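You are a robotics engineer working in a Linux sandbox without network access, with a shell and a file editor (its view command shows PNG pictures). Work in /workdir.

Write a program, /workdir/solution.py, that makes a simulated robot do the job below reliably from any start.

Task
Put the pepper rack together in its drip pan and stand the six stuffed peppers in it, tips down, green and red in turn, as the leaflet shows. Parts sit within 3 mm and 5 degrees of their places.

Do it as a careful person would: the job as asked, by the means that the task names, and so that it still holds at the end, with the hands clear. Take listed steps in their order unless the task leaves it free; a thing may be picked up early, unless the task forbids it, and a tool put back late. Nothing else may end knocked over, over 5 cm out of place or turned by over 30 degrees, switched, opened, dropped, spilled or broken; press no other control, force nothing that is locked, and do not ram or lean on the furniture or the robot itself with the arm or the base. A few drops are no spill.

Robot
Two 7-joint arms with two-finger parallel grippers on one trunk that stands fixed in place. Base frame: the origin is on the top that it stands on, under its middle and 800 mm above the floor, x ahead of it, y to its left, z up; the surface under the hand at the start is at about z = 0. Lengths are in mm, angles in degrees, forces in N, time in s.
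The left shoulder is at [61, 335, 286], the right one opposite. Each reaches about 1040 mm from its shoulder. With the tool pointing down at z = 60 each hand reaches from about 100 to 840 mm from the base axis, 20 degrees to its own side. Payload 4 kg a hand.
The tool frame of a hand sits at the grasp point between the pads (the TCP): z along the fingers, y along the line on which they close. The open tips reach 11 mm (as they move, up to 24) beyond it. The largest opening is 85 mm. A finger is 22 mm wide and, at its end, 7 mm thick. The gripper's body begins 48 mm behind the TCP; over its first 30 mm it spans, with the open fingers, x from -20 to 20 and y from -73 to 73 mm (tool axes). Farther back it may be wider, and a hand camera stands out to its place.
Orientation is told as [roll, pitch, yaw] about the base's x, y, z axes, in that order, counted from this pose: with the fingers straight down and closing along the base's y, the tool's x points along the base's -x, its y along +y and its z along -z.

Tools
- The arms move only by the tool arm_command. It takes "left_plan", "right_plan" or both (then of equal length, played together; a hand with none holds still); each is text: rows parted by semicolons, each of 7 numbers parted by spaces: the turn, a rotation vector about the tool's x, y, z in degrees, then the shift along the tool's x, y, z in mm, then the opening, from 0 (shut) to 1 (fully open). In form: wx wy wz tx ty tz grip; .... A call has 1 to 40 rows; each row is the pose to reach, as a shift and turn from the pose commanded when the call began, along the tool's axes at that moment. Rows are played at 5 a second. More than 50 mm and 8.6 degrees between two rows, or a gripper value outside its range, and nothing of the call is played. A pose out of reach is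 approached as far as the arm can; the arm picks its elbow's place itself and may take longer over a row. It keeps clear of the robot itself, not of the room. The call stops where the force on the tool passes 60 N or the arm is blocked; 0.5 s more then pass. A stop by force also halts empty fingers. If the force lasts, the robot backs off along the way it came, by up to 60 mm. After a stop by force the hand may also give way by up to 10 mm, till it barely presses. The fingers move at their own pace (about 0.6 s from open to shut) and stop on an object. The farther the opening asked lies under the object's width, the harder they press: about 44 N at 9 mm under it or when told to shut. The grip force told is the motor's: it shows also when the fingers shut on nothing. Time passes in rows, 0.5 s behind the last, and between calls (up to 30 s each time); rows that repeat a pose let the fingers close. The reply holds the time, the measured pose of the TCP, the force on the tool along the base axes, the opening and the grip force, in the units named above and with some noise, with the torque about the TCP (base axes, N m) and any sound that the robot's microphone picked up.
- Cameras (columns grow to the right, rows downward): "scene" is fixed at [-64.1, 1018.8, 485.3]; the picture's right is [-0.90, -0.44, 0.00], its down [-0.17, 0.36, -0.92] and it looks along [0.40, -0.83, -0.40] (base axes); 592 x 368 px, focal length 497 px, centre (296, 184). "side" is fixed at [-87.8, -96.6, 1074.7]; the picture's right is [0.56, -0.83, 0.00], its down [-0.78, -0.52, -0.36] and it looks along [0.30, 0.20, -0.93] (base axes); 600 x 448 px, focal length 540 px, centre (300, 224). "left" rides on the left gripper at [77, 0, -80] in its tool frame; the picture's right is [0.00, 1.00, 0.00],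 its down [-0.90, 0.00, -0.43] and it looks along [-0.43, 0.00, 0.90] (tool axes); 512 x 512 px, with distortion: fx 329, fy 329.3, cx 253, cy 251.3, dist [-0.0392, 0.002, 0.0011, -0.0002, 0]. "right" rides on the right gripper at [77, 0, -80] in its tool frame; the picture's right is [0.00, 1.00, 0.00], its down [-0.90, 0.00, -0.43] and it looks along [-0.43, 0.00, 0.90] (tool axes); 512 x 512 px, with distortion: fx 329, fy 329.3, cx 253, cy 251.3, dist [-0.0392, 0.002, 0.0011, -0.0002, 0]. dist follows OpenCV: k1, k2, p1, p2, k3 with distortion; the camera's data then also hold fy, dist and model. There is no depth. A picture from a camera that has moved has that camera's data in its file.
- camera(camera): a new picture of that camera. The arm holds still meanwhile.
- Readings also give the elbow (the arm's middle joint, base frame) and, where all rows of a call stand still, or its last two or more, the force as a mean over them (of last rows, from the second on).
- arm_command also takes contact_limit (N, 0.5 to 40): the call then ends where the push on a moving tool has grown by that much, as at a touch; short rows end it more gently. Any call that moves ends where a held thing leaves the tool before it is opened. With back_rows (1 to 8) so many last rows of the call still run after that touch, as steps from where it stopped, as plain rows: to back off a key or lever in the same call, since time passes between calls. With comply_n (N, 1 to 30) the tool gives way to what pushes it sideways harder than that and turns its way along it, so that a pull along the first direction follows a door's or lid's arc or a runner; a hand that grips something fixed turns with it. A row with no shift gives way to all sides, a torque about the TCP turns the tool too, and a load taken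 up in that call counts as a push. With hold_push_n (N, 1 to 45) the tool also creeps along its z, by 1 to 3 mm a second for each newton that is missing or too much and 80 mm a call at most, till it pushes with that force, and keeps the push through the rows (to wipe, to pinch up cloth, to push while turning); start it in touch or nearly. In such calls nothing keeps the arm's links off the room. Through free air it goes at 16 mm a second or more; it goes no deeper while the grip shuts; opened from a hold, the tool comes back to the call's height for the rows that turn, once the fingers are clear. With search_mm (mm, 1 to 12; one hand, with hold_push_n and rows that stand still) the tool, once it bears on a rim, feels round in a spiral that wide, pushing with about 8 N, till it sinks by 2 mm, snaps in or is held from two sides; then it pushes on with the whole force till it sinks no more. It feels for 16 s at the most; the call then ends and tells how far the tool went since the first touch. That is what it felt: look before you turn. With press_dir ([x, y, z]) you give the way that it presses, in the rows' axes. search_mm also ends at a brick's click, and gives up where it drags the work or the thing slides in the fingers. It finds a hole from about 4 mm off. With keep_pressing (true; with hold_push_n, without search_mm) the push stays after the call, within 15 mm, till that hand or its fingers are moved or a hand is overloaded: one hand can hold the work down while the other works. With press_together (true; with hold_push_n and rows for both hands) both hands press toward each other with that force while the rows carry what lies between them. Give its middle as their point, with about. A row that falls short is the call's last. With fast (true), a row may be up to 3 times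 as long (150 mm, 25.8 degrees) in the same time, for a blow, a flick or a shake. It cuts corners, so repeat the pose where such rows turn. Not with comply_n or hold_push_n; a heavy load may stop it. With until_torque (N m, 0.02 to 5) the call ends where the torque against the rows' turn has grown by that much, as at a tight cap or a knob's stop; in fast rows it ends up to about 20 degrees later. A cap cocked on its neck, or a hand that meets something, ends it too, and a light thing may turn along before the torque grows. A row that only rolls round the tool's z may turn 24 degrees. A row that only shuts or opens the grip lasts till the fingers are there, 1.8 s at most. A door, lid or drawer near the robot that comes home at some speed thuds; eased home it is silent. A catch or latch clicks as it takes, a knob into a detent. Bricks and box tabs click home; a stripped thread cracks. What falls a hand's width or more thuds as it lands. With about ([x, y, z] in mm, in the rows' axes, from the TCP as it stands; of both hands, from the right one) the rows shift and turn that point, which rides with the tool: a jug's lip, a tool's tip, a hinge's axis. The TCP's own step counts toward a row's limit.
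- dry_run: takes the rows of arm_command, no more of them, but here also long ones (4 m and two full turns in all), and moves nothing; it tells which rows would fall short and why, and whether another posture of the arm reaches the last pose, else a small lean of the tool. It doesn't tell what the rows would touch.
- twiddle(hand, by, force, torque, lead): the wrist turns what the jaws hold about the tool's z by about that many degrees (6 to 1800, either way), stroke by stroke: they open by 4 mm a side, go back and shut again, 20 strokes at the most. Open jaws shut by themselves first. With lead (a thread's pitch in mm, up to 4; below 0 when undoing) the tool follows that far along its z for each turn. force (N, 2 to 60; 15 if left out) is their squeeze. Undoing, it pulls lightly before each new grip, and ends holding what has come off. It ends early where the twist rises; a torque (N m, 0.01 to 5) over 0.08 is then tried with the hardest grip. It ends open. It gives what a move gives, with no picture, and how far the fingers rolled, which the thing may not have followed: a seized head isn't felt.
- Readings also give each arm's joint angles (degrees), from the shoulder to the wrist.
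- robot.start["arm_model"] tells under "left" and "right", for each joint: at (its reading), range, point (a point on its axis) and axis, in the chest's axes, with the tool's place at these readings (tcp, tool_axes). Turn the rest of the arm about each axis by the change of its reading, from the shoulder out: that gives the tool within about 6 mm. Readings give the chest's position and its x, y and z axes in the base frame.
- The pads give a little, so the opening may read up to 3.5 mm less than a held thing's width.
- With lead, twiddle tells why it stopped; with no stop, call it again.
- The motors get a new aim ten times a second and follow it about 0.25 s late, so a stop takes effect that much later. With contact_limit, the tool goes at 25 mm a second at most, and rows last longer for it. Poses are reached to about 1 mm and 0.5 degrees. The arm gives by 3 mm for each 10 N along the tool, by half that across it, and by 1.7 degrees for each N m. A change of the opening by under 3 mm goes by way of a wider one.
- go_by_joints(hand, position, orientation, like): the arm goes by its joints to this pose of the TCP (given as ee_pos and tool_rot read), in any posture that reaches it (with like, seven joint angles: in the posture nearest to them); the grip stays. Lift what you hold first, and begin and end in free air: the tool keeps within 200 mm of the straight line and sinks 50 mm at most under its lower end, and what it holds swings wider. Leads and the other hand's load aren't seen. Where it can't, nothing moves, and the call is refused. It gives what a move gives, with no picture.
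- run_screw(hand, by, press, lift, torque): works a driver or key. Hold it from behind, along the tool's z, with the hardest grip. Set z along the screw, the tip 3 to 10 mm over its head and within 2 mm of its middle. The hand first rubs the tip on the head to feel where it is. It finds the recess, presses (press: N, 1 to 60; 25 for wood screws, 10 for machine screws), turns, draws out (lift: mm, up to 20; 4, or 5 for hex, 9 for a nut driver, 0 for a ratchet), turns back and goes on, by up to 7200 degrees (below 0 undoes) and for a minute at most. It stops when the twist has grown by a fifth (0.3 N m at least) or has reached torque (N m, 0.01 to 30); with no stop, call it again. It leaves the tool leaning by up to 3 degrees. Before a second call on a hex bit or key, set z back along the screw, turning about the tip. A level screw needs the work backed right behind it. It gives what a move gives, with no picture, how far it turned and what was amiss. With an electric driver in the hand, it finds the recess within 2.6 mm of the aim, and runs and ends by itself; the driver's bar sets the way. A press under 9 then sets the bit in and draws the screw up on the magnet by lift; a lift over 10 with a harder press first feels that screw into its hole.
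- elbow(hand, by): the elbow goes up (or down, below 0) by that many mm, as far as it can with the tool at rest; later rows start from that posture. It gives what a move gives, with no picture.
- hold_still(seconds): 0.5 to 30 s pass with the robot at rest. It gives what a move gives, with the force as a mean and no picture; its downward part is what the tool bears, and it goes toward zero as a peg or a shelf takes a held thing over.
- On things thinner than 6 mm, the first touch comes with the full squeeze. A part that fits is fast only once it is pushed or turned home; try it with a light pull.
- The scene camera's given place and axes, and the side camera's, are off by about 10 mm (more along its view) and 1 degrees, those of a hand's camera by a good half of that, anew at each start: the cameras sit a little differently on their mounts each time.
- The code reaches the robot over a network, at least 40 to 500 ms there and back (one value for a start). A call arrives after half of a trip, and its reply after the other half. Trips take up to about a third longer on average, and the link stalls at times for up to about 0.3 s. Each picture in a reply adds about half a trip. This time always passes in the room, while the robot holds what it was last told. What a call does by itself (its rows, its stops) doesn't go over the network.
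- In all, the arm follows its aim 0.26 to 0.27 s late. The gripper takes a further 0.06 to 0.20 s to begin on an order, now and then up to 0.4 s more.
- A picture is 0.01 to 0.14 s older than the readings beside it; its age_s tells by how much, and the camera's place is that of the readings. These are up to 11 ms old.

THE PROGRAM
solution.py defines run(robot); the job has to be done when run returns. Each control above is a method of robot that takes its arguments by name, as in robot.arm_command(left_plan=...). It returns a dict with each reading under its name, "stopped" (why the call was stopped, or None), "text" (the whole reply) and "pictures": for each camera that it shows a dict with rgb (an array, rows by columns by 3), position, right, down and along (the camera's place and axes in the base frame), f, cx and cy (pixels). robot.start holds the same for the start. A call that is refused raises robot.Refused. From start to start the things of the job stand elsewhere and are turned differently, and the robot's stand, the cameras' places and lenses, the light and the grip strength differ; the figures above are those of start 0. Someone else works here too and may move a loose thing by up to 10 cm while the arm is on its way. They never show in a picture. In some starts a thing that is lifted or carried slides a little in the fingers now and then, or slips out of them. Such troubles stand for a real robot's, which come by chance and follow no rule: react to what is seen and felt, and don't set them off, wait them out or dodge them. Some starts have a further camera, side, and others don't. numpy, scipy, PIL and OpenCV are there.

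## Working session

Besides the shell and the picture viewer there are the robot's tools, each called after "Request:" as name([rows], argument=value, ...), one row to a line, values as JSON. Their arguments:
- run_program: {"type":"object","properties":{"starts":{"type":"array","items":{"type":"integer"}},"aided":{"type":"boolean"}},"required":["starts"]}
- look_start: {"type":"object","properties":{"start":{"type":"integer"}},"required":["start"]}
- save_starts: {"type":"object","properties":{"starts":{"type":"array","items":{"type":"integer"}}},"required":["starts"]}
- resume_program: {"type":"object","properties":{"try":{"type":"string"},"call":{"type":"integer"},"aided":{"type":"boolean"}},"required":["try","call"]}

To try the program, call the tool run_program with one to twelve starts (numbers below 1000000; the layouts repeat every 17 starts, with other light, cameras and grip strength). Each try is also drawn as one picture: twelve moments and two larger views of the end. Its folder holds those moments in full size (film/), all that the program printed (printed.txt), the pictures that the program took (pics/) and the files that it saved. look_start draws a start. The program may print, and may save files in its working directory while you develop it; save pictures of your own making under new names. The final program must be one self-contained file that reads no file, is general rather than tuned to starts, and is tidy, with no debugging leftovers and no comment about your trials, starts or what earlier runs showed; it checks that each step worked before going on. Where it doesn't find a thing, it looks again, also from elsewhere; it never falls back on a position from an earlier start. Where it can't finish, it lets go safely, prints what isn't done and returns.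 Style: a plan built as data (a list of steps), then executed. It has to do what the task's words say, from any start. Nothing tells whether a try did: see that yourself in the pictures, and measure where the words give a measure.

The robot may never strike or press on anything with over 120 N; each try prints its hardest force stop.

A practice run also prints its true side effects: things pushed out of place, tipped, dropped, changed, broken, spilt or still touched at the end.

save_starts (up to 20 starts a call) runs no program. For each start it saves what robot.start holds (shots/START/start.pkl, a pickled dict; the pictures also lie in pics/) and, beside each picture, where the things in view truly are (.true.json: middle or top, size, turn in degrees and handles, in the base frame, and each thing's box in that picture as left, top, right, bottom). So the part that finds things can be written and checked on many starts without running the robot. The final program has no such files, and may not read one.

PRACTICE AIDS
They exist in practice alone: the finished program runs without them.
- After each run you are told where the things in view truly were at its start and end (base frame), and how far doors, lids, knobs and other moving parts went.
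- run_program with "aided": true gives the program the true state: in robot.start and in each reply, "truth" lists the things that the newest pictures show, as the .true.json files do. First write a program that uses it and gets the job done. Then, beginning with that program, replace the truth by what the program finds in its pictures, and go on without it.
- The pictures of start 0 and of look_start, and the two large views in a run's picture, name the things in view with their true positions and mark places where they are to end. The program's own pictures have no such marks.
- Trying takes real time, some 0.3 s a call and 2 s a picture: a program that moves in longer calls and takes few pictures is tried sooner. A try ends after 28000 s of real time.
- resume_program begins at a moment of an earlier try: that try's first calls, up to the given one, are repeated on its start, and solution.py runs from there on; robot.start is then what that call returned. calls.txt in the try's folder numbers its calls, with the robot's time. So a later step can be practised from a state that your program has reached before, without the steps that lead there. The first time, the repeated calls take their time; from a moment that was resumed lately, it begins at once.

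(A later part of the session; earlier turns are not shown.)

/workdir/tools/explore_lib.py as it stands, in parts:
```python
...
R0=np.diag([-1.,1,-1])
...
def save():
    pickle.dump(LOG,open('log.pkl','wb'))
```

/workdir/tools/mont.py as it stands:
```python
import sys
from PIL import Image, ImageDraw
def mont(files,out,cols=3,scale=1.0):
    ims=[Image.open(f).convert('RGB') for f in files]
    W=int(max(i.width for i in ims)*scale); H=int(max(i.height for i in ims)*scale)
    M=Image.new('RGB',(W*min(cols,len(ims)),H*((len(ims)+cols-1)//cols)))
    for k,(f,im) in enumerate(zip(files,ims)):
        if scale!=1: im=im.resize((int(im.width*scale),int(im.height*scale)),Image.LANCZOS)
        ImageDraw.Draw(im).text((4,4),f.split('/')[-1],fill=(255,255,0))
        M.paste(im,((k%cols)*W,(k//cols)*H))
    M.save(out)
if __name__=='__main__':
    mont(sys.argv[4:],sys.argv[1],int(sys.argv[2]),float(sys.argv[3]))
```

```bash
cd /workdir && cut -c1-900 runs/004_start0/printed.txt | head -2;  sed -n 3,40p runs/004_start0/printed.txt | sed 's/None F.*\] w/w/' | cut -c1-200; cd runs/004_start0/pics; ls *_left.png | tr '\n' ' '
```

```text
{'stopped': None, 'text': 'left hand would fall short: row 1, 2, 3 (row 1: joint 4 at its end (1 is at the shoulder); short by 89.0 mm and 0.0 degrees; no clear posture reaches the last pose from here; it does with the tool turned by [-15.0, 3.0, 0.0] degrees about the base axes)', 'left hand would fall short': 'row 1, 2, 3 (row 1: joint 4 at its end (1 is at the shoulder); short by 89.0 mm and 0.0 degrees; no clear posture reaches the last pose from here; it does with the tool turned by [-15.0, 3.0, 0.0] degrees about the base axes)', 'pictures': {}}
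{'stopped': None, 'text': 'every row is in reach', 'every row is in reach': '', 'pictures': {}}
move right [ 380 -330  330] [0. 0. 0.] -> [379.7, -329.6, 329.9] [0.0, -0.1, 0.0] w 85.0 0.1 [-53.6, 5.4, -57.6, 99.3, 4.7, 77.8, 175.1] [] t 2.8 2.21
move left [328.9 104.  194.8] [ 0.  25.4  0. ] -> [330.0, 104.3, 195.4] [0.0, 25.5, -0.1] w 85.3 0.2 [6.3, 33.9, -35.3, 94.9, 2.8, 76.6, 138.8] [] t 5.0 1.95
pic [294.2 104.4 300.4] [-0.0013 -0.0016 -1.    ]
[330.1, 104.3, 195.5] [0.0, 25.5, -0.1]
pic [294.2 104.4 300.4] [-0.0011 -0.0016 -1.    ]
[330.1, 104.3, 195.5] [0.0, 25.5, -0.1]
pic [294.2 104.4 300.5] [-0.0011 -0.0016 -1.    ]
[330.1, 104.3, 195.5] [0.0, 25.5, -0.1]
pic [294.2 104.4 300.5] [-0.0011 -0.0016 -1.    ]
move left [263.   90.8 155. ] [ 0.   0.4 23. ] -> [261.9, 90.3, 154.6] [-0.2, 0.3, 23.1] w 85.3 0.0 [30.8, 15.2, -22.3, 122.9, 7.9, 43.2, 98.7] [] t 12.6 2.57
pic [190.8  60.2 235. ] [ 0.3915  0.1626 -0.9057]
move left [308.4  64.4 173.1] [ -0.    0.4 110. ] -> [309.0, 64.7, 172.8] [0.1, 0.3, 109.9] w 85.3 0.1 [43.1, 17.4, -4.2, 113.5, 1.3, 48.9, 22.2] [] t 16.6 3.03
pic [334.4  -7.3 253.2] [-0.1467  0.3976 -0.9058]
move left [282.1 136.7 294.8] [  0.   25.4 110. ] -> [281.9, 135.9, 296.1] [-0.1, 25.3, 110.0] w 85.3 0.1 [31.3, -14.4, 7.5, 126.3, -20.7, 51.7, 56.8] [] t 19.1 2.37
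pic [293.4 102.2 401.3] [-9.0e-04  1.2e-03 -1.0e+00]
move left [333.6 118.4 173.1] [   0.     0.4 -160. ] -> [333.0, 119.1, 171.4] [0.1, 0.2, -160.0] w 85.3 0.0 [30.0, 15.7, -9.4, 116.6, 3.6, 47.8, -61.4] [] t 23.3 3.49
pic [404.2 145.2 251.9] [-0.4015 -0.149  -0.9037]
move left [390.2 145.3  56.3] [   0.     0.4 -157. ] -> [389.2, 146.0, 56.7] [0.0, 0.6, -157.0] w 85.3 0.1 [24.7, 32.5, -6.5, 118.8, 8.3, 28.7, -60.3] [] t 25.6 1.98
pic [458.8 175.3 137.5] [-0.3891 -0.1653 -0.9062]
move left [395.3 177.3  43. ] [  0.   10.4 113. ] -> [396.8, 176.4, 43.6] [-0.1, 10.3, 113.1] w 85.3 0.0 [-5.8, 36.9, -32.4, 126.9, 40.8, 17.5, 8.2] [] t 29.8 3.34
pic [420.3 119.6 136.1] [-0.103   0.2403 -0.9653]
move left [438.3 165.7  34.7] [-0.  25.4 23. ] -> [437.5, 165.8, 34.5] [-0.3, 25.3, 22.8] w 85.3 0.1 [-21.4, 72.2, -68.6, 91.5, 44.9, 72.6, 102.7] [] t 34.0 3.42
pic [404.1 152.1 139.7] [ 0.004  -0.0048 -1.    ]
move left [350 250 320] [0. 0. 0.] -> [352.5, 249.7, 319.9] [0.2, -0.2, 0.1] w 85.3 0.1 [-49.3, 38.1, -108.8, 103.0, 36.0, 91.0, 116.5] [] t 36.5 1.99
move left [304.9 472.6 226.9] [ 0.  20.4 10. ] -> [301.6, 472.6, 228.1] [0.3, 20.8, 10.1] w 85.3 0.1 [-73.2, 55.9, -96.8, 104.7, 41.3, 102.7, 135.9] [] t 39.1 2.23
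pic [258.1 464.4 330.2] [ 0.0789  0.017  -0.9967]
move left [345.3 488.3 114.7] [-0.  25.4 12. ] -> [347.1, 487.7, 114.5] [-0.1, 25.3, 12.0] w 85.3 0.1 [-64.5, 68.2, -82.5, 100.7, 51.9, 97.3, 135.8] [] t 41.5 1.81
pic [311.9 480.  219.9] [ 0.0027 -0.0018 -1.    ]
move left [363.9 369.9  68.3] [-0.  15.4 12. ] -> [362.9, 370.1, 67.8] [-0.2, 15.8, 11.9] w 85.3 0.0 [-52.9, 68.1, -81.5, 114.9, 58.0, 79.4, 113.8] [] t 43.8 2.06
pic [311.  359.4 165.5] [ 0.1647  0.0301 -0.9859]
move left [330 330 250] [ 0.  0. 12.] -> [329.2, 330.5, 250.6] [0.2, -0.4, 12.0] w 85.3 0.2 [-64.8, 44.9, -111.4, 117.8, 41.8, 84.2, 108.7] [] t 45.9 2.23
move left [214.7 400.8 123.1] [  0.   -9.6 102. ] -> [226.6, 393.8, 134.8] [1.1, -8.7, 94.4] w 85.3 0.1 [-78.4, 21.0, -87.9, 144.9, 42.2, 46.5, 42.6] [] t 49.1 3.58
pic [234.4 305.8 202.3] [-0.061   0.5568 -0.8284]
move left [290.5 410.4 211.3] [  0.    0.4 102. ] -> [291.2, 410.4, 211.6] [-0.1, 0.3, 102.0] w 85.3 0.0 [-94.4, 29.5, -100.7, 125.9, 32.3, 63.8, 54.8] [] t 51.4 2.15
pic [306.2 335.2 291.7] [-0.087   0.4144 -0.9059]
move left [330 400 380] [ 0.  0. 60.] -> [329.9, 399.4, 379.2] [-0.3, 0.0, 60.0] w 85.3 0.0 [-84.9, 34.8, -116.9, 96.6, 31.1, 99.0, 88.8] [] t 53.7 1.78
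move right [328.9 104.  194.8] [ 0.  25.4  0. ] -> [329.1, 103.6, 193.8] [0.1, 25.6, 0.0] w 85.0 0.1 [26.1, 53.8, -49.3, 64.5, 14.8, 86.5, 112.8] [] t 57.4 2.95
pic [294.5 103.8 299.2] [-2.e-03 -8.e-04 -1.e+00]
000_left.png 005_left.png 008_left.png 010_left.png 012_left.png 015_left.png 017_left.png 020_left.png 022_left.png 025_left.png 027_left.png 030_left.png 034_left.png 036_left.png 038_left.png 042_left.png 045_left.png 
```

View /workdir/runs/004_start0/film.png

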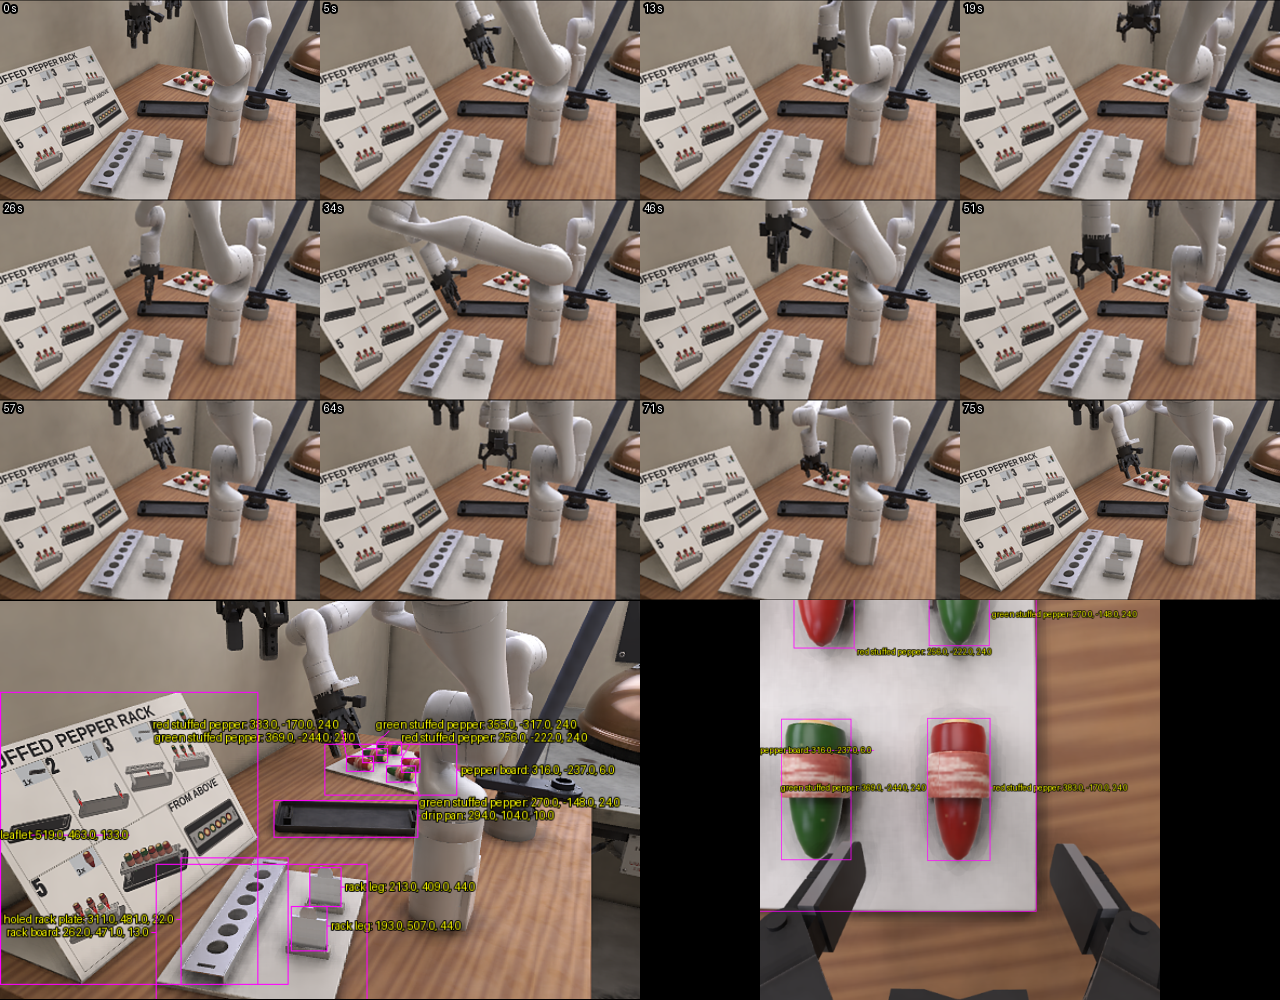

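```bash
cd /workdir/runs/004_start0/pics; ls *_right.png | tr '\n' ' '; python3 /workdir/tools/mont.py /workdir/view/a.png 3 1.25 022_left.png 025_left.png 027_left.png 036_left.png 038_left.png 042_left.png
```

```text
000_right.png 049_right.png 051_right.png 054_right.png 056_right.png 058_right.png 061_right.png 063_right.png 
```

View /workdir/view/a.png

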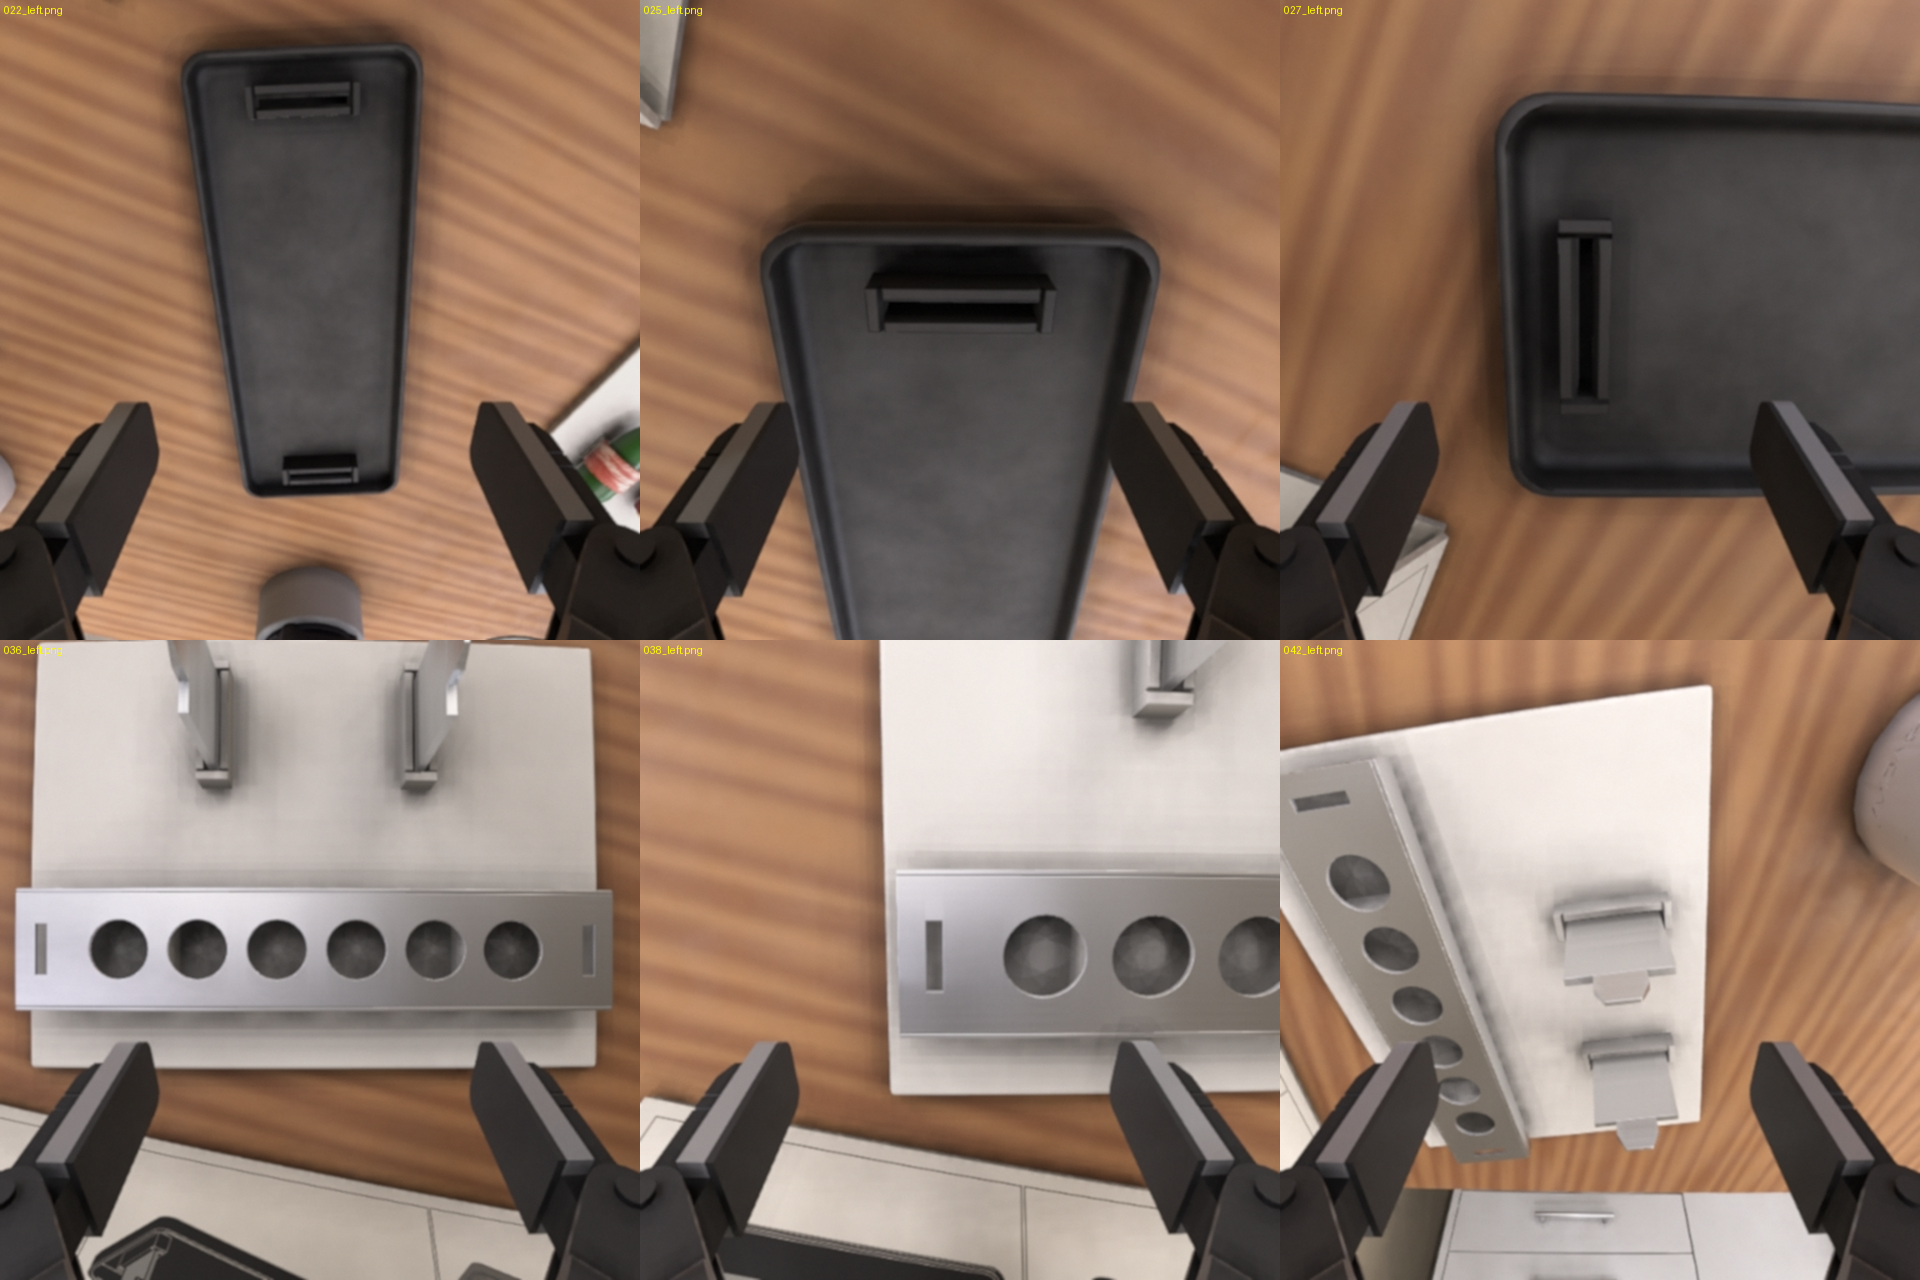

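```bash
cd /workdir && cat > tools/vis0.py <<'EOF'
import numpy as np, cv2, pickle
from scipy.spatial.transform import Rotation as Rot
from scipy.optimize import least_squares
from scipy.ndimage import map_coordinates, gaussian_filter1d
np.set_printoptions(precision=2,suppress=True,linewidth=200)
def expm(w): return Rot.from_rotvec(w,degrees=True).as_matrix()
class View:
    def __init__(s,p,name):
        s.name=name; s.rgb=p['rgb']; s.c0=np.array(p['position'],float)
        s.R0=Rot.from_matrix(np.c_[p['right'],p['down'],p['along']]).as_matrix()
        s.f=np.array([p['f'],p.get('fy',p['f'])]); s.pp=np.array([p['cx'],p['cy']]); s.dist=np.array(p.get('dist',np.zeros(5)))
        s.set(np.zeros(6))
    def set(s,m): s.R=s.R0@expm(m[:3]); s.c=s.c0+s.R0@m[3:6]
    def proj(s,P):
        q=(P-s.c)@s.R; z=np.maximum(q[...,2],1e-3); x=q[...,0]/z; y=q[...,1]/z; r=np.minimum(x*x+y*y,4); k1,k2,p1,p2,k3=s.dist
        g=1+r*(k1+r*(k2+r*k3))
        return np.stack([x*g+2*p1*x*y+p2*(r+2*x*x),y*g+p1*(r+2*y*y)+2*p2*x*y],-1)*s.f+s.pp
    def ray(s,uv):
        K=np.array([[s.f[0],0,s.pp[0]],[0,s.f[1],s.pp[1]],[0,0,1]])
        n=cv2.undistortPoints(np.array(uv,float).reshape(-1,1,2),K,s.dist).reshape(-1,2)
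        return np.c_[n,np.ones(len(n))]@s.R.T
    def ortho(s,o,u,v,ur,vr,res):
        U,V=np.meshgrid(np.arange(*ur,res),np.arange(*vr,res))
        uv=s.proj(np.array(o)+U[...,None]*np.array(u)+V[...,None]*np.array(v)).astype(np.float32)
        return cv2.remap(s.rgb,uv[...,0],uv[...,1],cv2.INTER_CUBIC)
def load(path):
    return [View(r['pictures'][h],h) for k,h,r in pickle.load(open(path,'rb')) if k=='pic']
def finger_mask():
    m=np.zeros((512,512),np.uint8)
    cv2.fillPoly(m,[np.array([[0,370],[60,300],[145,300],[150,380],[100,512],[0,512]]),np.array([[512,370],[452,300],[360,300],[355,380],[410,512],[512,512]]),np.array([[0,485],[512,485],[512,512],[0,512]])],1)
    return m>0
FM=finger_mask()
def search(img,uv,n,rng,sign):
    t=np.arange(-rng-2,rng+2.01,.25); q=uv[:,None]+t[None,:,None]*n[:,None]
    pr=map_coordinates(img,[q[...,1],q[...,0]],order=1,mode='nearest')
    g=gaussian_filter1d(pr,3,axis=1,order=1)*4
    g=np.abs(g) if sign==0 else g*sign
    k=np.argmax(g[:,8:-8],1)+8; i=np.arange(len(k)); a,b,c=g[i,k-1],g[i,k],g[i,k+1]
    d=t[k]+.25*np.clip((a-c)/(2*(a-2*b+c)-1e-9),-1,1)
    ok=(b>=a)&(b>=c)&(uv.min(1)>6)&(uv.max(1)<505)
    ii=np.clip(uv,0,511).astype(int); ok&=~FM[ii[:,1],ii[:,0]]
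    return d,b,ok
def Rz(a): return expm([0,0,a])
EOF
cat > tools/fit_pan.py <<'EOF'
from vis0 import *
V=load('runs/004_start0/log.pkl')
for i,v in enumerate(V): print(i,v.name,v.c0)
use=[3,4,5,6,7,8,9,10,16,17,18]
# outline parameterised by direction: rounded rectangle
def outline(a,b,r,z):
    P=[];N=[]
    for sx,sy in((1,0),(-1,0),(0,1),(0,-1)):
        for t in np.linspace(-1,1,12 if sx else 30):
            P.append([sx*a if sx else t*(a-r), sy*b if sy else t*(b-r),z]); N.append([sx,sy,0])
    for q in range(4):
        for t in np.radians([22,45,68])+q*np.pi/2:
            n=np.array([np.cos(t),np.sin(t),0]); P.append(np.sign(n)*[a-r,b-r,0]+r*n+[0,0,z]); N.append(n)
    return np.array(P),np.array(N,float)
x=np.r_[np.zeros(12),294,104,23, 150,60,14,17, 0,0]
def model(x,v):
    v.set(x[:6] if v.name=='left' else x[6:12])
    P,N=outline(*x[15:19]); R=Rz(x[14]); return P@R.T+[x[12],x[13],0],N@R.T
for rng in (20,10,5,3,2,2):
    obs=[]
    for i in use:
        v=V[i]; P,N=model(x,v); uv=v.proj(P); T=np.cross([0,0,1],N); t=v.proj(P+T*.5)-uv; n=np.c_[t[:,1],-t[:,0]]; n/=np.linalg.norm(n,axis=1)[:,None]
        n*=np.sign(((v.proj(P+N)-uv)*n).sum(1))[:,None]
        d,s,ok=search(v.rgb[...,0].astype(float),uv,n,rng,1)
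        w=(v.c-P); w/=np.linalg.norm(w,axis=1)[:,None]
        ok&=(s>4)&((w*N).sum(1)<0.0)
        obs.append((v,ok,uv+d[:,None]*n,n,(w*N).sum(1)))
    def res(x,split=False):
        out=[]
        for v,ok,q,n,_ in obs:
            P,N=model(x,v); out.append((((v.proj(P)-q)*n).sum(1)+x[19 if v.name=='left' else 20])[ok])
        return out if split else np.concatenate(out+[x[:12]/np.tile([1,1,1,6,6,6],2)*.3])
    r=least_squares(res,x,loss='soft_l1',f_scale=.3*rng/2); x=r.x
    print(rng,x,[round(float(np.median(abs(e))),2) for e in res(x,True)])
print('sd',np.sqrt(np.diag(np.linalg.inv(r.jac.T@r.jac)))*.2)
np.save('view/x0.npy',x)
e=np.concatenate(res(x,True)); a=np.concatenate([o[4][o[1]] for o in obs])
for lo in np.arange(-.8,0,.1): 
    m=(a>lo)&(a<lo+.1); print(round(lo,1),m.sum(),np.median(e[m]) if m.any() else '')
EOF
python3 tools/fit_pan.py
```

```text
0 left [294.2 104.4 300.4]
1 left [294.2 104.4 300.4]
2 left [294.2 104.4 300.5]
3 left [294.2 104.4 300.5]
4 left [190.8  60.2 235. ]
5 left [334.4  -7.3 253.2]
6 left [293.4 102.2 401.3]
7 left [404.2 145.2 251.9]
8 left [458.8 175.3 137.5]
9 left [420.3 119.6 136.1]
10 left [404.1 152.1 139.7]
11 left [258.1 464.4 330.2]
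12 left [311.9 480.  219.9]
13 left [311.  359.4 165.5]
14 left [234.4 305.8 202.3]
15 left [306.2 335.2 291.7]
16 right [294.5 103.8 299.2]
17 right [334.8  -7.2 254.6]
18 right [341.4  -1.5 253.5]
19 right [341.4  -6.8 254.6]
20 right [ 303. -301.  262.]
21 right [ 381.1 -182.5  156.7]
22 right [ 384.5 -169.3  158.7]
20 [  0.22   0.92  -0.09  -1.38   1.19   6.57   1.36   2.    -0.83  -9.23   6.55   2.84 292.32 103.59  22.57 148.15  59.22  13.56  19.1   -1.47  -2.96] [2.09, 1.46, 0.64, 1.56, 1.87, 0.67, 0.9, 0.37, 1.46, 0.49, 0.55]
10 [  0.16   0.93  -0.15  -1.41   1.09   6.19   1.2    2.44  -0.78 -11.89   5.5    3.83 292.3  103.46  22.61 147.95  58.96  15.35  20.02  -1.49  -3.78] [1.92, 1.61, 0.32, 1.4, 1.81, 0.42, 0.74, 0.34, 0.95, 0.47, 0.41]
5 [  0.14   1.04  -0.02  -1.73   0.8    6.52   2.     2.8   -0.74 -13.66   9.44   6.12 291.91 103.41  22.55 148.16  59.19  13.45  19.2   -1.47  -4.28] [1.81, 1.09, 0.52, 1.6, 1.4, 0.34, 0.38, 0.29, 0.85, 0.4, 0.39]
3 [  0.18   1.04   0.05  -1.82   0.59   6.27   1.77   3.93  -0.5  -20.61   6.66   6.2  291.61 103.41  22.48 148.54  59.95  12.48  17.41  -0.81  -1.05] [0.45, 0.51, 0.76, 0.98, 0.82, 0.16, 0.25, 0.19, 0.14, 0.79, 0.46]
2 [  0.08   0.87  -0.07  -1.33   0.36   6.19   1.43   3.05  -0.62 -16.25   4.76   7.46 291.88 103.37  22.55 147.95  59.73  11.86  17.13   0.12  -1.24] [0.38, 0.38, 0.6, 0.55, 0.28, 0.16, 0.26, 0.15, 0.14, 0.42, 0.41]
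2 [  0.08   0.78  -0.14  -1.04   0.25   5.46   1.59   2.58  -0.65 -14.07   5.16   9.32 291.57 103.19  22.58 148.53  60.4   12.62  16.86  -0.36  -2.47] [0.26, 0.31, 0.38, 0.59, 0.25, 0.16, 0.21, 0.13, 0.16, 0.52, 0.54]
sd [0.01 0.01 0.01 0.04 0.05 0.14 0.08 0.15 0.02 0.76 0.44 0.29 0.03 0.02 0.01 0.07 0.06 0.17 0.11 0.06 0.11]
-0.8 28 -0.7569866301252778
-0.7 20 0.15356181986447376
-0.6 46 0.2757822786170764
-0.5 90 0.08018539389123222
-0.4 43 0.47243277083256946
-0.3 187 -0.0747827201678502
-0.2 155 -0.0020034191688408365
-0.1 1 -1.2095584026622628
```

```bash
cd /workdir && cat > tools/fit_pan2.py <<'EOF'
exec(open('tools/fit_pan.py').read().split("x=np.r_")[0].replace("for i,v in enumerate(V): print(i,v.name,v.c0)",""))
use=[3,4,5,6,7,16,17,18]
sh=[150,60,14,18]
for i in use:
    v=V[i]; x=np.zeros(6); P,N=outline(*sh); R=Rz(23); P=P@R.T+[294,104,0]; N=N@R.T
    for rng in (20,10,5,3,2,2):
        v.set(x); uv=v.proj(P); T=np.cross([0,0,1],N); t=v.proj(P+T*.5)-uv; n=np.c_[t[:,1],-t[:,0]]; n/=np.linalg.norm(n,axis=1)[:,None]
        n*=np.sign(((v.proj(P+N)-uv)*n).sum(1))[:,None]
        d,s,ok=search(v.rgb[...,0].astype(float),uv,n,rng,1); ok&=s>4
        q=uv+d[:,None]*n
        def res(x):
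            v.set(x); return np.r_[((v.proj(P)-q)*n).sum(1)[ok],x/[1,1,1,6,6,6]*.1]
        r=least_squares(res,x,loss='soft_l1',f_scale=.15*rng); x=r.x
    print(i,v.name,x,ok.sum(),np.median(abs(r.fun)).round(2),np.sqrt(np.diag(np.linalg.inv(r.jac.T@r.jac)))*.2)
    im=cv2.resize(v.rgb,None,fx=2,fy=2,interpolation=cv2.INTER_CUBIC)
    for a,b,o in zip(v.proj(P),q,ok):
        if o: cv2.line(im,tuple(np.int32((a+.25)*2*16)),tuple(np.int32((a+(b-a)*10+.25)*2*16)),(0,255,0),1,cv2.LINE_AA,4)
    cv2.imwrite(f'view/p{i}.png',im[...,::-1])
EOF
PYTHONPATH=tools python3 tools/fit_pan2.py; python3 tools/mont.py view/a.png 2 0.8 view/p3.png view/p4.png view/p5.png view/p16.png
```

```text
Traceback (most recent call last):
  File "/workdir/tools/fit_pan2.py", line 1, in <module>
    exec(open('tools/fit_pan.py').read().split("x=np.r_")[0].replace("for i,v in enumerate(V): print(i,v.name,v.c0)",""))
    ~~~~^^^^^^^^^^^^^^^^^^^^^^^^^^^^^^^^^^^^^^^^^^^^^^^^^^^^^^^^^^^^^^^^^^^^^^^^^^^^^^^^^^^^^^^^^^^^^^^^^^^^^^^^^^^^^^^^^
  File "<string>", line 1, in <module>
  File "/workdir/tools/vis0.py", line 1, in <module>
    import numpy as np, cv2, pickle
ModuleNotFoundError: No module named 'cv2'
Traceback (most recent call last):
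  File "/workdir/tools/mont.py", line 13, in <module>
    mont(sys.argv[4:],sys.argv[1],int(sys.argv[2]),float(sys.argv[3]))
    ~~~~^^^^^^^^^^^^^^^^^^^^^^^^^^^^^^^^^^^^^^^^^^^^^^^^^^^^^^^^^^^^^^
  File "/workdir/tools/mont.py", line 4, in mont
    ims=[Image.open(f).convert('RGB') for f in files]
         ~~~~~~~~~~^^^
FileNotFoundError: [Errno 2] No such file or directory: 'view/p3.png'
```

View /workdir/view/a.png

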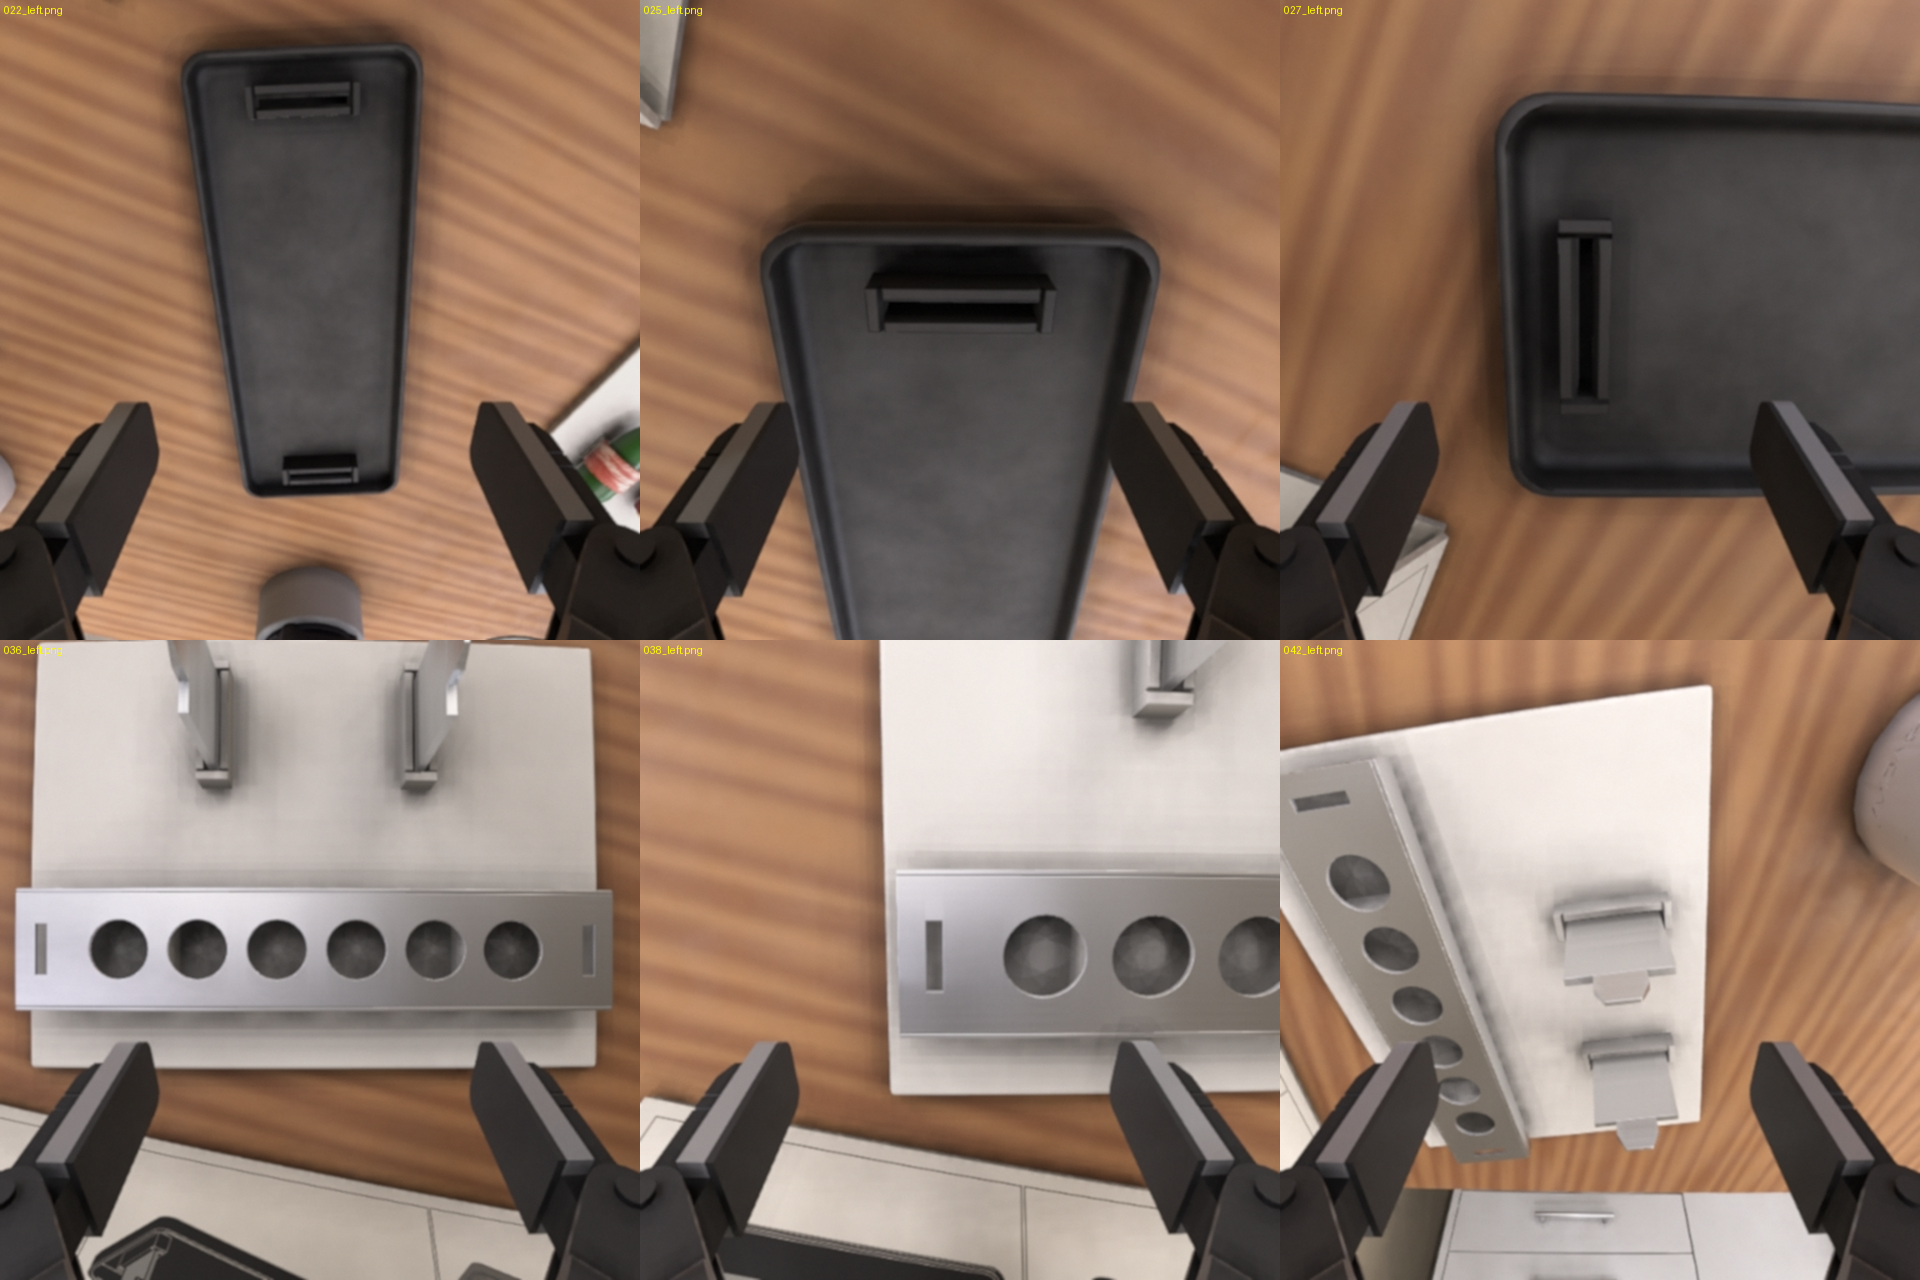

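```bash
cd /workdir && python3 tools/fit_pan2.py && python3 tools/mont.py view/a.png 2 0.7 view/p3.png view/p4.png view/p5.png view/p16.png
```

```text
3 left [ 4.81 -1.54 -0.26 13.19 32.58  3.25] 76 0.69 [0.23 0.3  0.06 1.58 1.39 0.31]
4 left [-0.14  0.91 -0.53 -1.76  0.77  5.04] 96 0.14 [0.03 0.11 0.05 0.48 0.18 0.05]
5 left [ 2.1   0.84 -0.52 -2.1  11.61  5.35] 76 0.17 [0.08 0.12 0.03 0.73 0.37 0.11]
6 left [ -0.03   6.11  -0.43 -44.27  -0.41   0.82] 85 0.37 [0.29 0.25 0.05 1.87 2.01 0.35]
7 left [ 3.    0.96 -0.18 -2.43 16.35 -4.24] 88 0.55 [0.06 0.17 0.1  0.87 0.38 0.09]
16 right [ 5.29 -1.63 -0.89 10.81 34.34 -4.06] 74 0.53 [0.15 0.17 0.03 0.92 0.95 0.22]
17 right [ 2.51  0.27 -1.07 -0.58 14.29 -1.19] 76 0.17 [0.07 0.12 0.03 0.75 0.36 0.09]
18 right [ 2.44  0.1  -1.02  0.63 13.83 -1.03] 77 0.2 [0.08 0.13 0.03 0.8  0.37 0.09]
```

View /workdir/view/a.png

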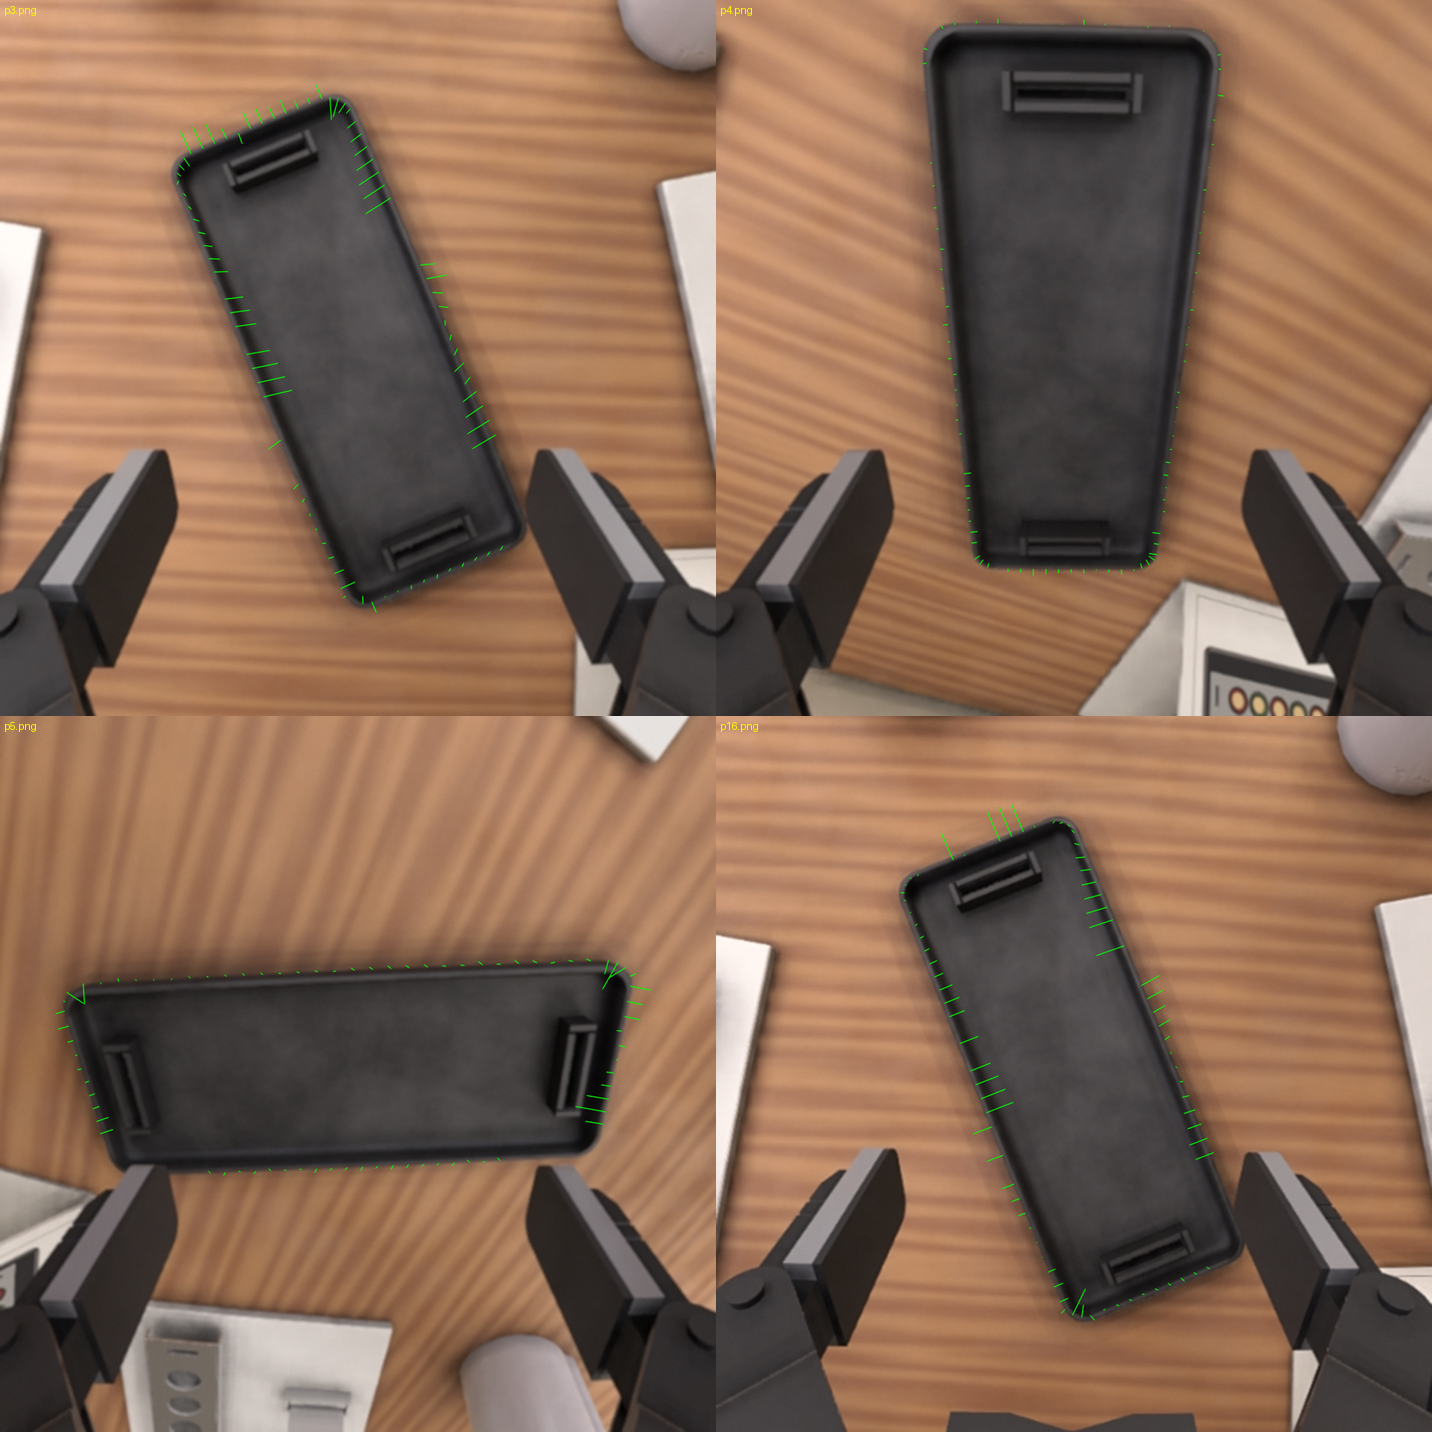

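```bash
cd /workdir && cat > tools/fit_pan3.py <<'EOF'
from vis0 import *
V=load('runs/004_start0/log.pkl')
R=Rz(23)
for i in (3,4,5,6,7,16,17):
    v=V[i]; res=.25
    im=v.ortho([294,104,18],R[:,0],R[:,1],(-180,180),(-90,90),res)[...,0].astype(float)
    im=cv2.GaussianBlur(im,(0,0),2)
    gy,gx=np.gradient(im)
    U=np.arange(-180,180,res); W=np.arange(-90,90,res)
    out=[]
    for sg in (-1,1):
        us=np.arange(-120,121,30); out.append([W[np.argmax(sg*gy[:,int((u+180)/res)-8:int((u+180)/res)+8].mean(1)*(sg*W>40)*(sg*W<78))] for u in us])
    for sg in (-1,1):
        ws=np.arange(-40,41,20); out.append([U[np.argmax(sg*gx[int((w+90)/res)-8:int((w+90)/res)+8].mean(0)*(sg*U>130)*(sg*U<170))] for w in ws])
    print(i,*[np.array(o) for o in out],sep='\n  ')
EOF
python3 tools/fit_pan3.py
```

```text
3
  [-59.   -59.5  -59.75 -60.   -60.5  -63.75 -64.   -64.5  -64.5 ]
  [56.25 56.   55.75 59.25 58.75 58.5  54.25 57.75 57.25]
  [-155.5  -154.75 -154.75 -154.5  -154.  ]
  [146.5 146.5 146.5 146.5 150.5]
4
  [-61.75 -59.   -62.5  -63.   -63.5  -64.   -64.25 -64.5  -65.  ]
  [60.75 60.   56.   55.75 58.75 58.25 57.5  57.25 56.5 ]
  [-152.  -154.5 -134.  -154.  -153.5]
  [151.5  151.75 151.5  151.5  151.5 ]
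5
  [-62.5  -62.75 -63.25 -63.75 -64.   -64.25 -64.75 -65.   -65.5 ]
  [61.   60.75 61.   61.   60.5  60.5  60.   59.75 59.5 ]
  [-150.75 -150.   -149.75 -148.5  -149.25]
  [154.5  155.   155.   152.   155.75]
6
  [-56.25 -56.5  -60.5  -60.75 -61.   -58.25 -58.75 -62.25 -59.5 ]
  [57.75 61.5  61.   56.75 57.   56.25 60.5  56.25 60.  ]
  [-145.75 -146.75 -145.5  -145.5  -147.5 ]
  [151.   151.25 155.75 152.   156.  ]
7
  [-56.75 -54.   -57.5  -54.75 -58.75 -55.75 -56.   -56.5  -57.25]
  [62.   62.   61.5  61.   64.25 59.75 59.25 58.75 62.  ]
  [-153.25 -153.5  -152.5  -152.5  -153.  ]
  [147.75 148.25 148.5  132.   149.  ]
16
  [-54.   -54.5  -55.   -59.   -56.5  -60.25 -60.75 -61.25 -61.75]
  [58.5  58.   57.5  57.   56.5  59.25 59.   58.25 54.25]
  [-147.5  -149.5  -149.25 -148.5  -148.  ]
  [145.   145.25 145.5  145.75 149.25]
17
  [-60.75 -61.25 -62.   -62.5  -63.   -63.75 -64.25 -64.75 -65.5 ]
  [55.5  60.5  59.75 59.25 58.5  58.   57.25 56.25 48.25]
  [-148.75 -148.5  -148.25 -148.   -147.25]
  [144.5  148.   148.75 149.25 149.75]
```

```bash
cd /workdir && cat > tools/t.py <<'EOF'
from vis0 import *
V=load('runs/004_start0/log.pkl')
R=Rz(23)
for i in (3,10):
    v=V[i]
    im=v.ortho([294,104,18],R[:,0],R[:,1],(90,110),(48,74),1.0).astype(float).mean(1)
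    print(im.T.round().astype(int))
ims=[]
for i,ur in ((10,(100,160)),(9,(100,160)),(8,(100,160))):
    im=V[i].ortho([294,104,19],R[:,0],R[:,1],ur,(-70,70),1/6)
    ims.append(np.clip(im*2.5,0,255).astype(np.uint8))
cv2.imwrite('view/a.png',np.hstack(ims)[...,::-1])
EOF
python3 tools/t.py
```

```text
[[ 51  45  39  36  39  46  56  65  65  70  84  95 101 105 111 119 127 134 138 140 141 143 145 147 149 149]
 [ 50  44  37  35  37  43  53  61  59  57  64  69  72  74  78  84  90  95  98 100 100 101 103 104 106 107]
 [ 53  46  40  36  38  44  54  61  56  51  52  53  54  55  58  62  66  70  72  74  74  74  76  76  78  79]]
[[ 58  57  53  43  34  31  32  35  37  43  62  68  61  88 105 107 109 114 119 132 136 141 144 147 148 150]
 [ 56  56  52  42  33  30  31  33  35  41  60  65  57  71  76  77  78  81  84  95  97 101 104 106 107 108]
 [ 59  59  56  44  35  31  32  33  36  42  62  66  55  62  58  58  58  61  63  71  72  75  77  78  79  80]]
```

```bash
cd /workdir && sed -i 's/v.rgb\[...,0\].astype(float),uv/v.rgb[...,0].astype(float)-v.rgb[...,2],uv/' tools/fit_pan.py tools/fit_pan2.py && sed -i 's/^for i,v in enumerate(V): print(i,v.name,v.c0)//' tools/fit_pan.py && python3 tools/fit_pan.py | tail -12; python3 tools/fit_pan2.py
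```

```text
3 [  0.     0.7   -0.2   -0.82   0.08   5.9    1.37   1.44  -0.73  -7.19   7.6   -0.36 293.21 103.72  22.66 149.87  59.93  14.34  17.1   -0.05  -0.12] [0.09, 0.19, 0.13, 0.16, 0.2, 0.48, 0.12, 0.11, 0.22, 0.19, 0.27]
2 [ -0.     0.7   -0.2   -0.81   0.08   5.91   1.36   1.45  -0.73  -7.28   7.58  -0.43 293.21 103.72  22.66 149.86  59.93  14.33  17.09  -0.04  -0.08] [0.09, 0.19, 0.13, 0.15, 0.2, 0.49, 0.12, 0.1, 0.2, 0.17, 0.27]
2 [ -0.     0.7   -0.2   -0.81   0.08   5.91   1.36   1.45  -0.73  -7.28   7.58  -0.43 293.21 103.72  22.66 149.86  59.93  14.33  17.09  -0.04  -0.08] [0.09, 0.19, 0.13, 0.15, 0.2, 0.49, 0.12, 0.11, 0.2, 0.17, 0.27]
sd [0.01 0.01 0.01 0.03 0.04 0.12 0.05 0.06 0.02 0.31 0.3  0.16 0.02 0.01 0.01 0.06 0.04 0.07 0.08 0.04 0.07]
-0.8 28 -0.19137232837875132
-0.7 21 0.1460995716030477
-0.6 84 0.14041850692842905
-0.5 123 -0.0510086065986276
-0.4 50 -0.006661426642099854
-0.3 219 0.00609802854482349
-0.2 161 -0.022767045254764872
-0.1 5 0.37376374394151785
3 left [ 0.12  0.67 -0.53 -0.41  1.59  4.69] 87 0.07 [0.09 0.12 0.02 0.62 0.55 0.06]
4 left [ 0.03  0.94 -0.5  -1.86  1.63  4.76] 96 0.08 [0.03 0.1  0.05 0.43 0.17 0.04]
5 left [ 1.87  0.87 -0.57 -2.41 10.52  5.68] 75 0.16 [0.08 0.12 0.03 0.71 0.37 0.11]
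6 left [ 0.1   0.89 -0.5  -3.24  0.89  4.53] 91 0.08 [0.22 0.15 0.02 1.12 1.47 0.1 ]
7 left [ 0.22  0.72 -0.58 -0.79  0.47  4.43] 96 0.1 [0.04 0.1  0.05 0.5  0.2  0.05]
16 right [ 0.62  0.16 -1.05 -0.7   3.88 -1.8 ] 87 0.07 [0.09 0.12 0.02 0.64 0.57 0.06]
17 right [ 2.46  0.33 -1.09 -0.96 14.11 -0.99] 75 0.14 [0.08 0.12 0.03 0.72 0.39 0.1 ]
18 right [ 2.34  0.32 -1.03 -0.71 13.38 -0.9 ] 77 0.17 [0.08 0.12 0.03 0.76 0.38 0.09]
```

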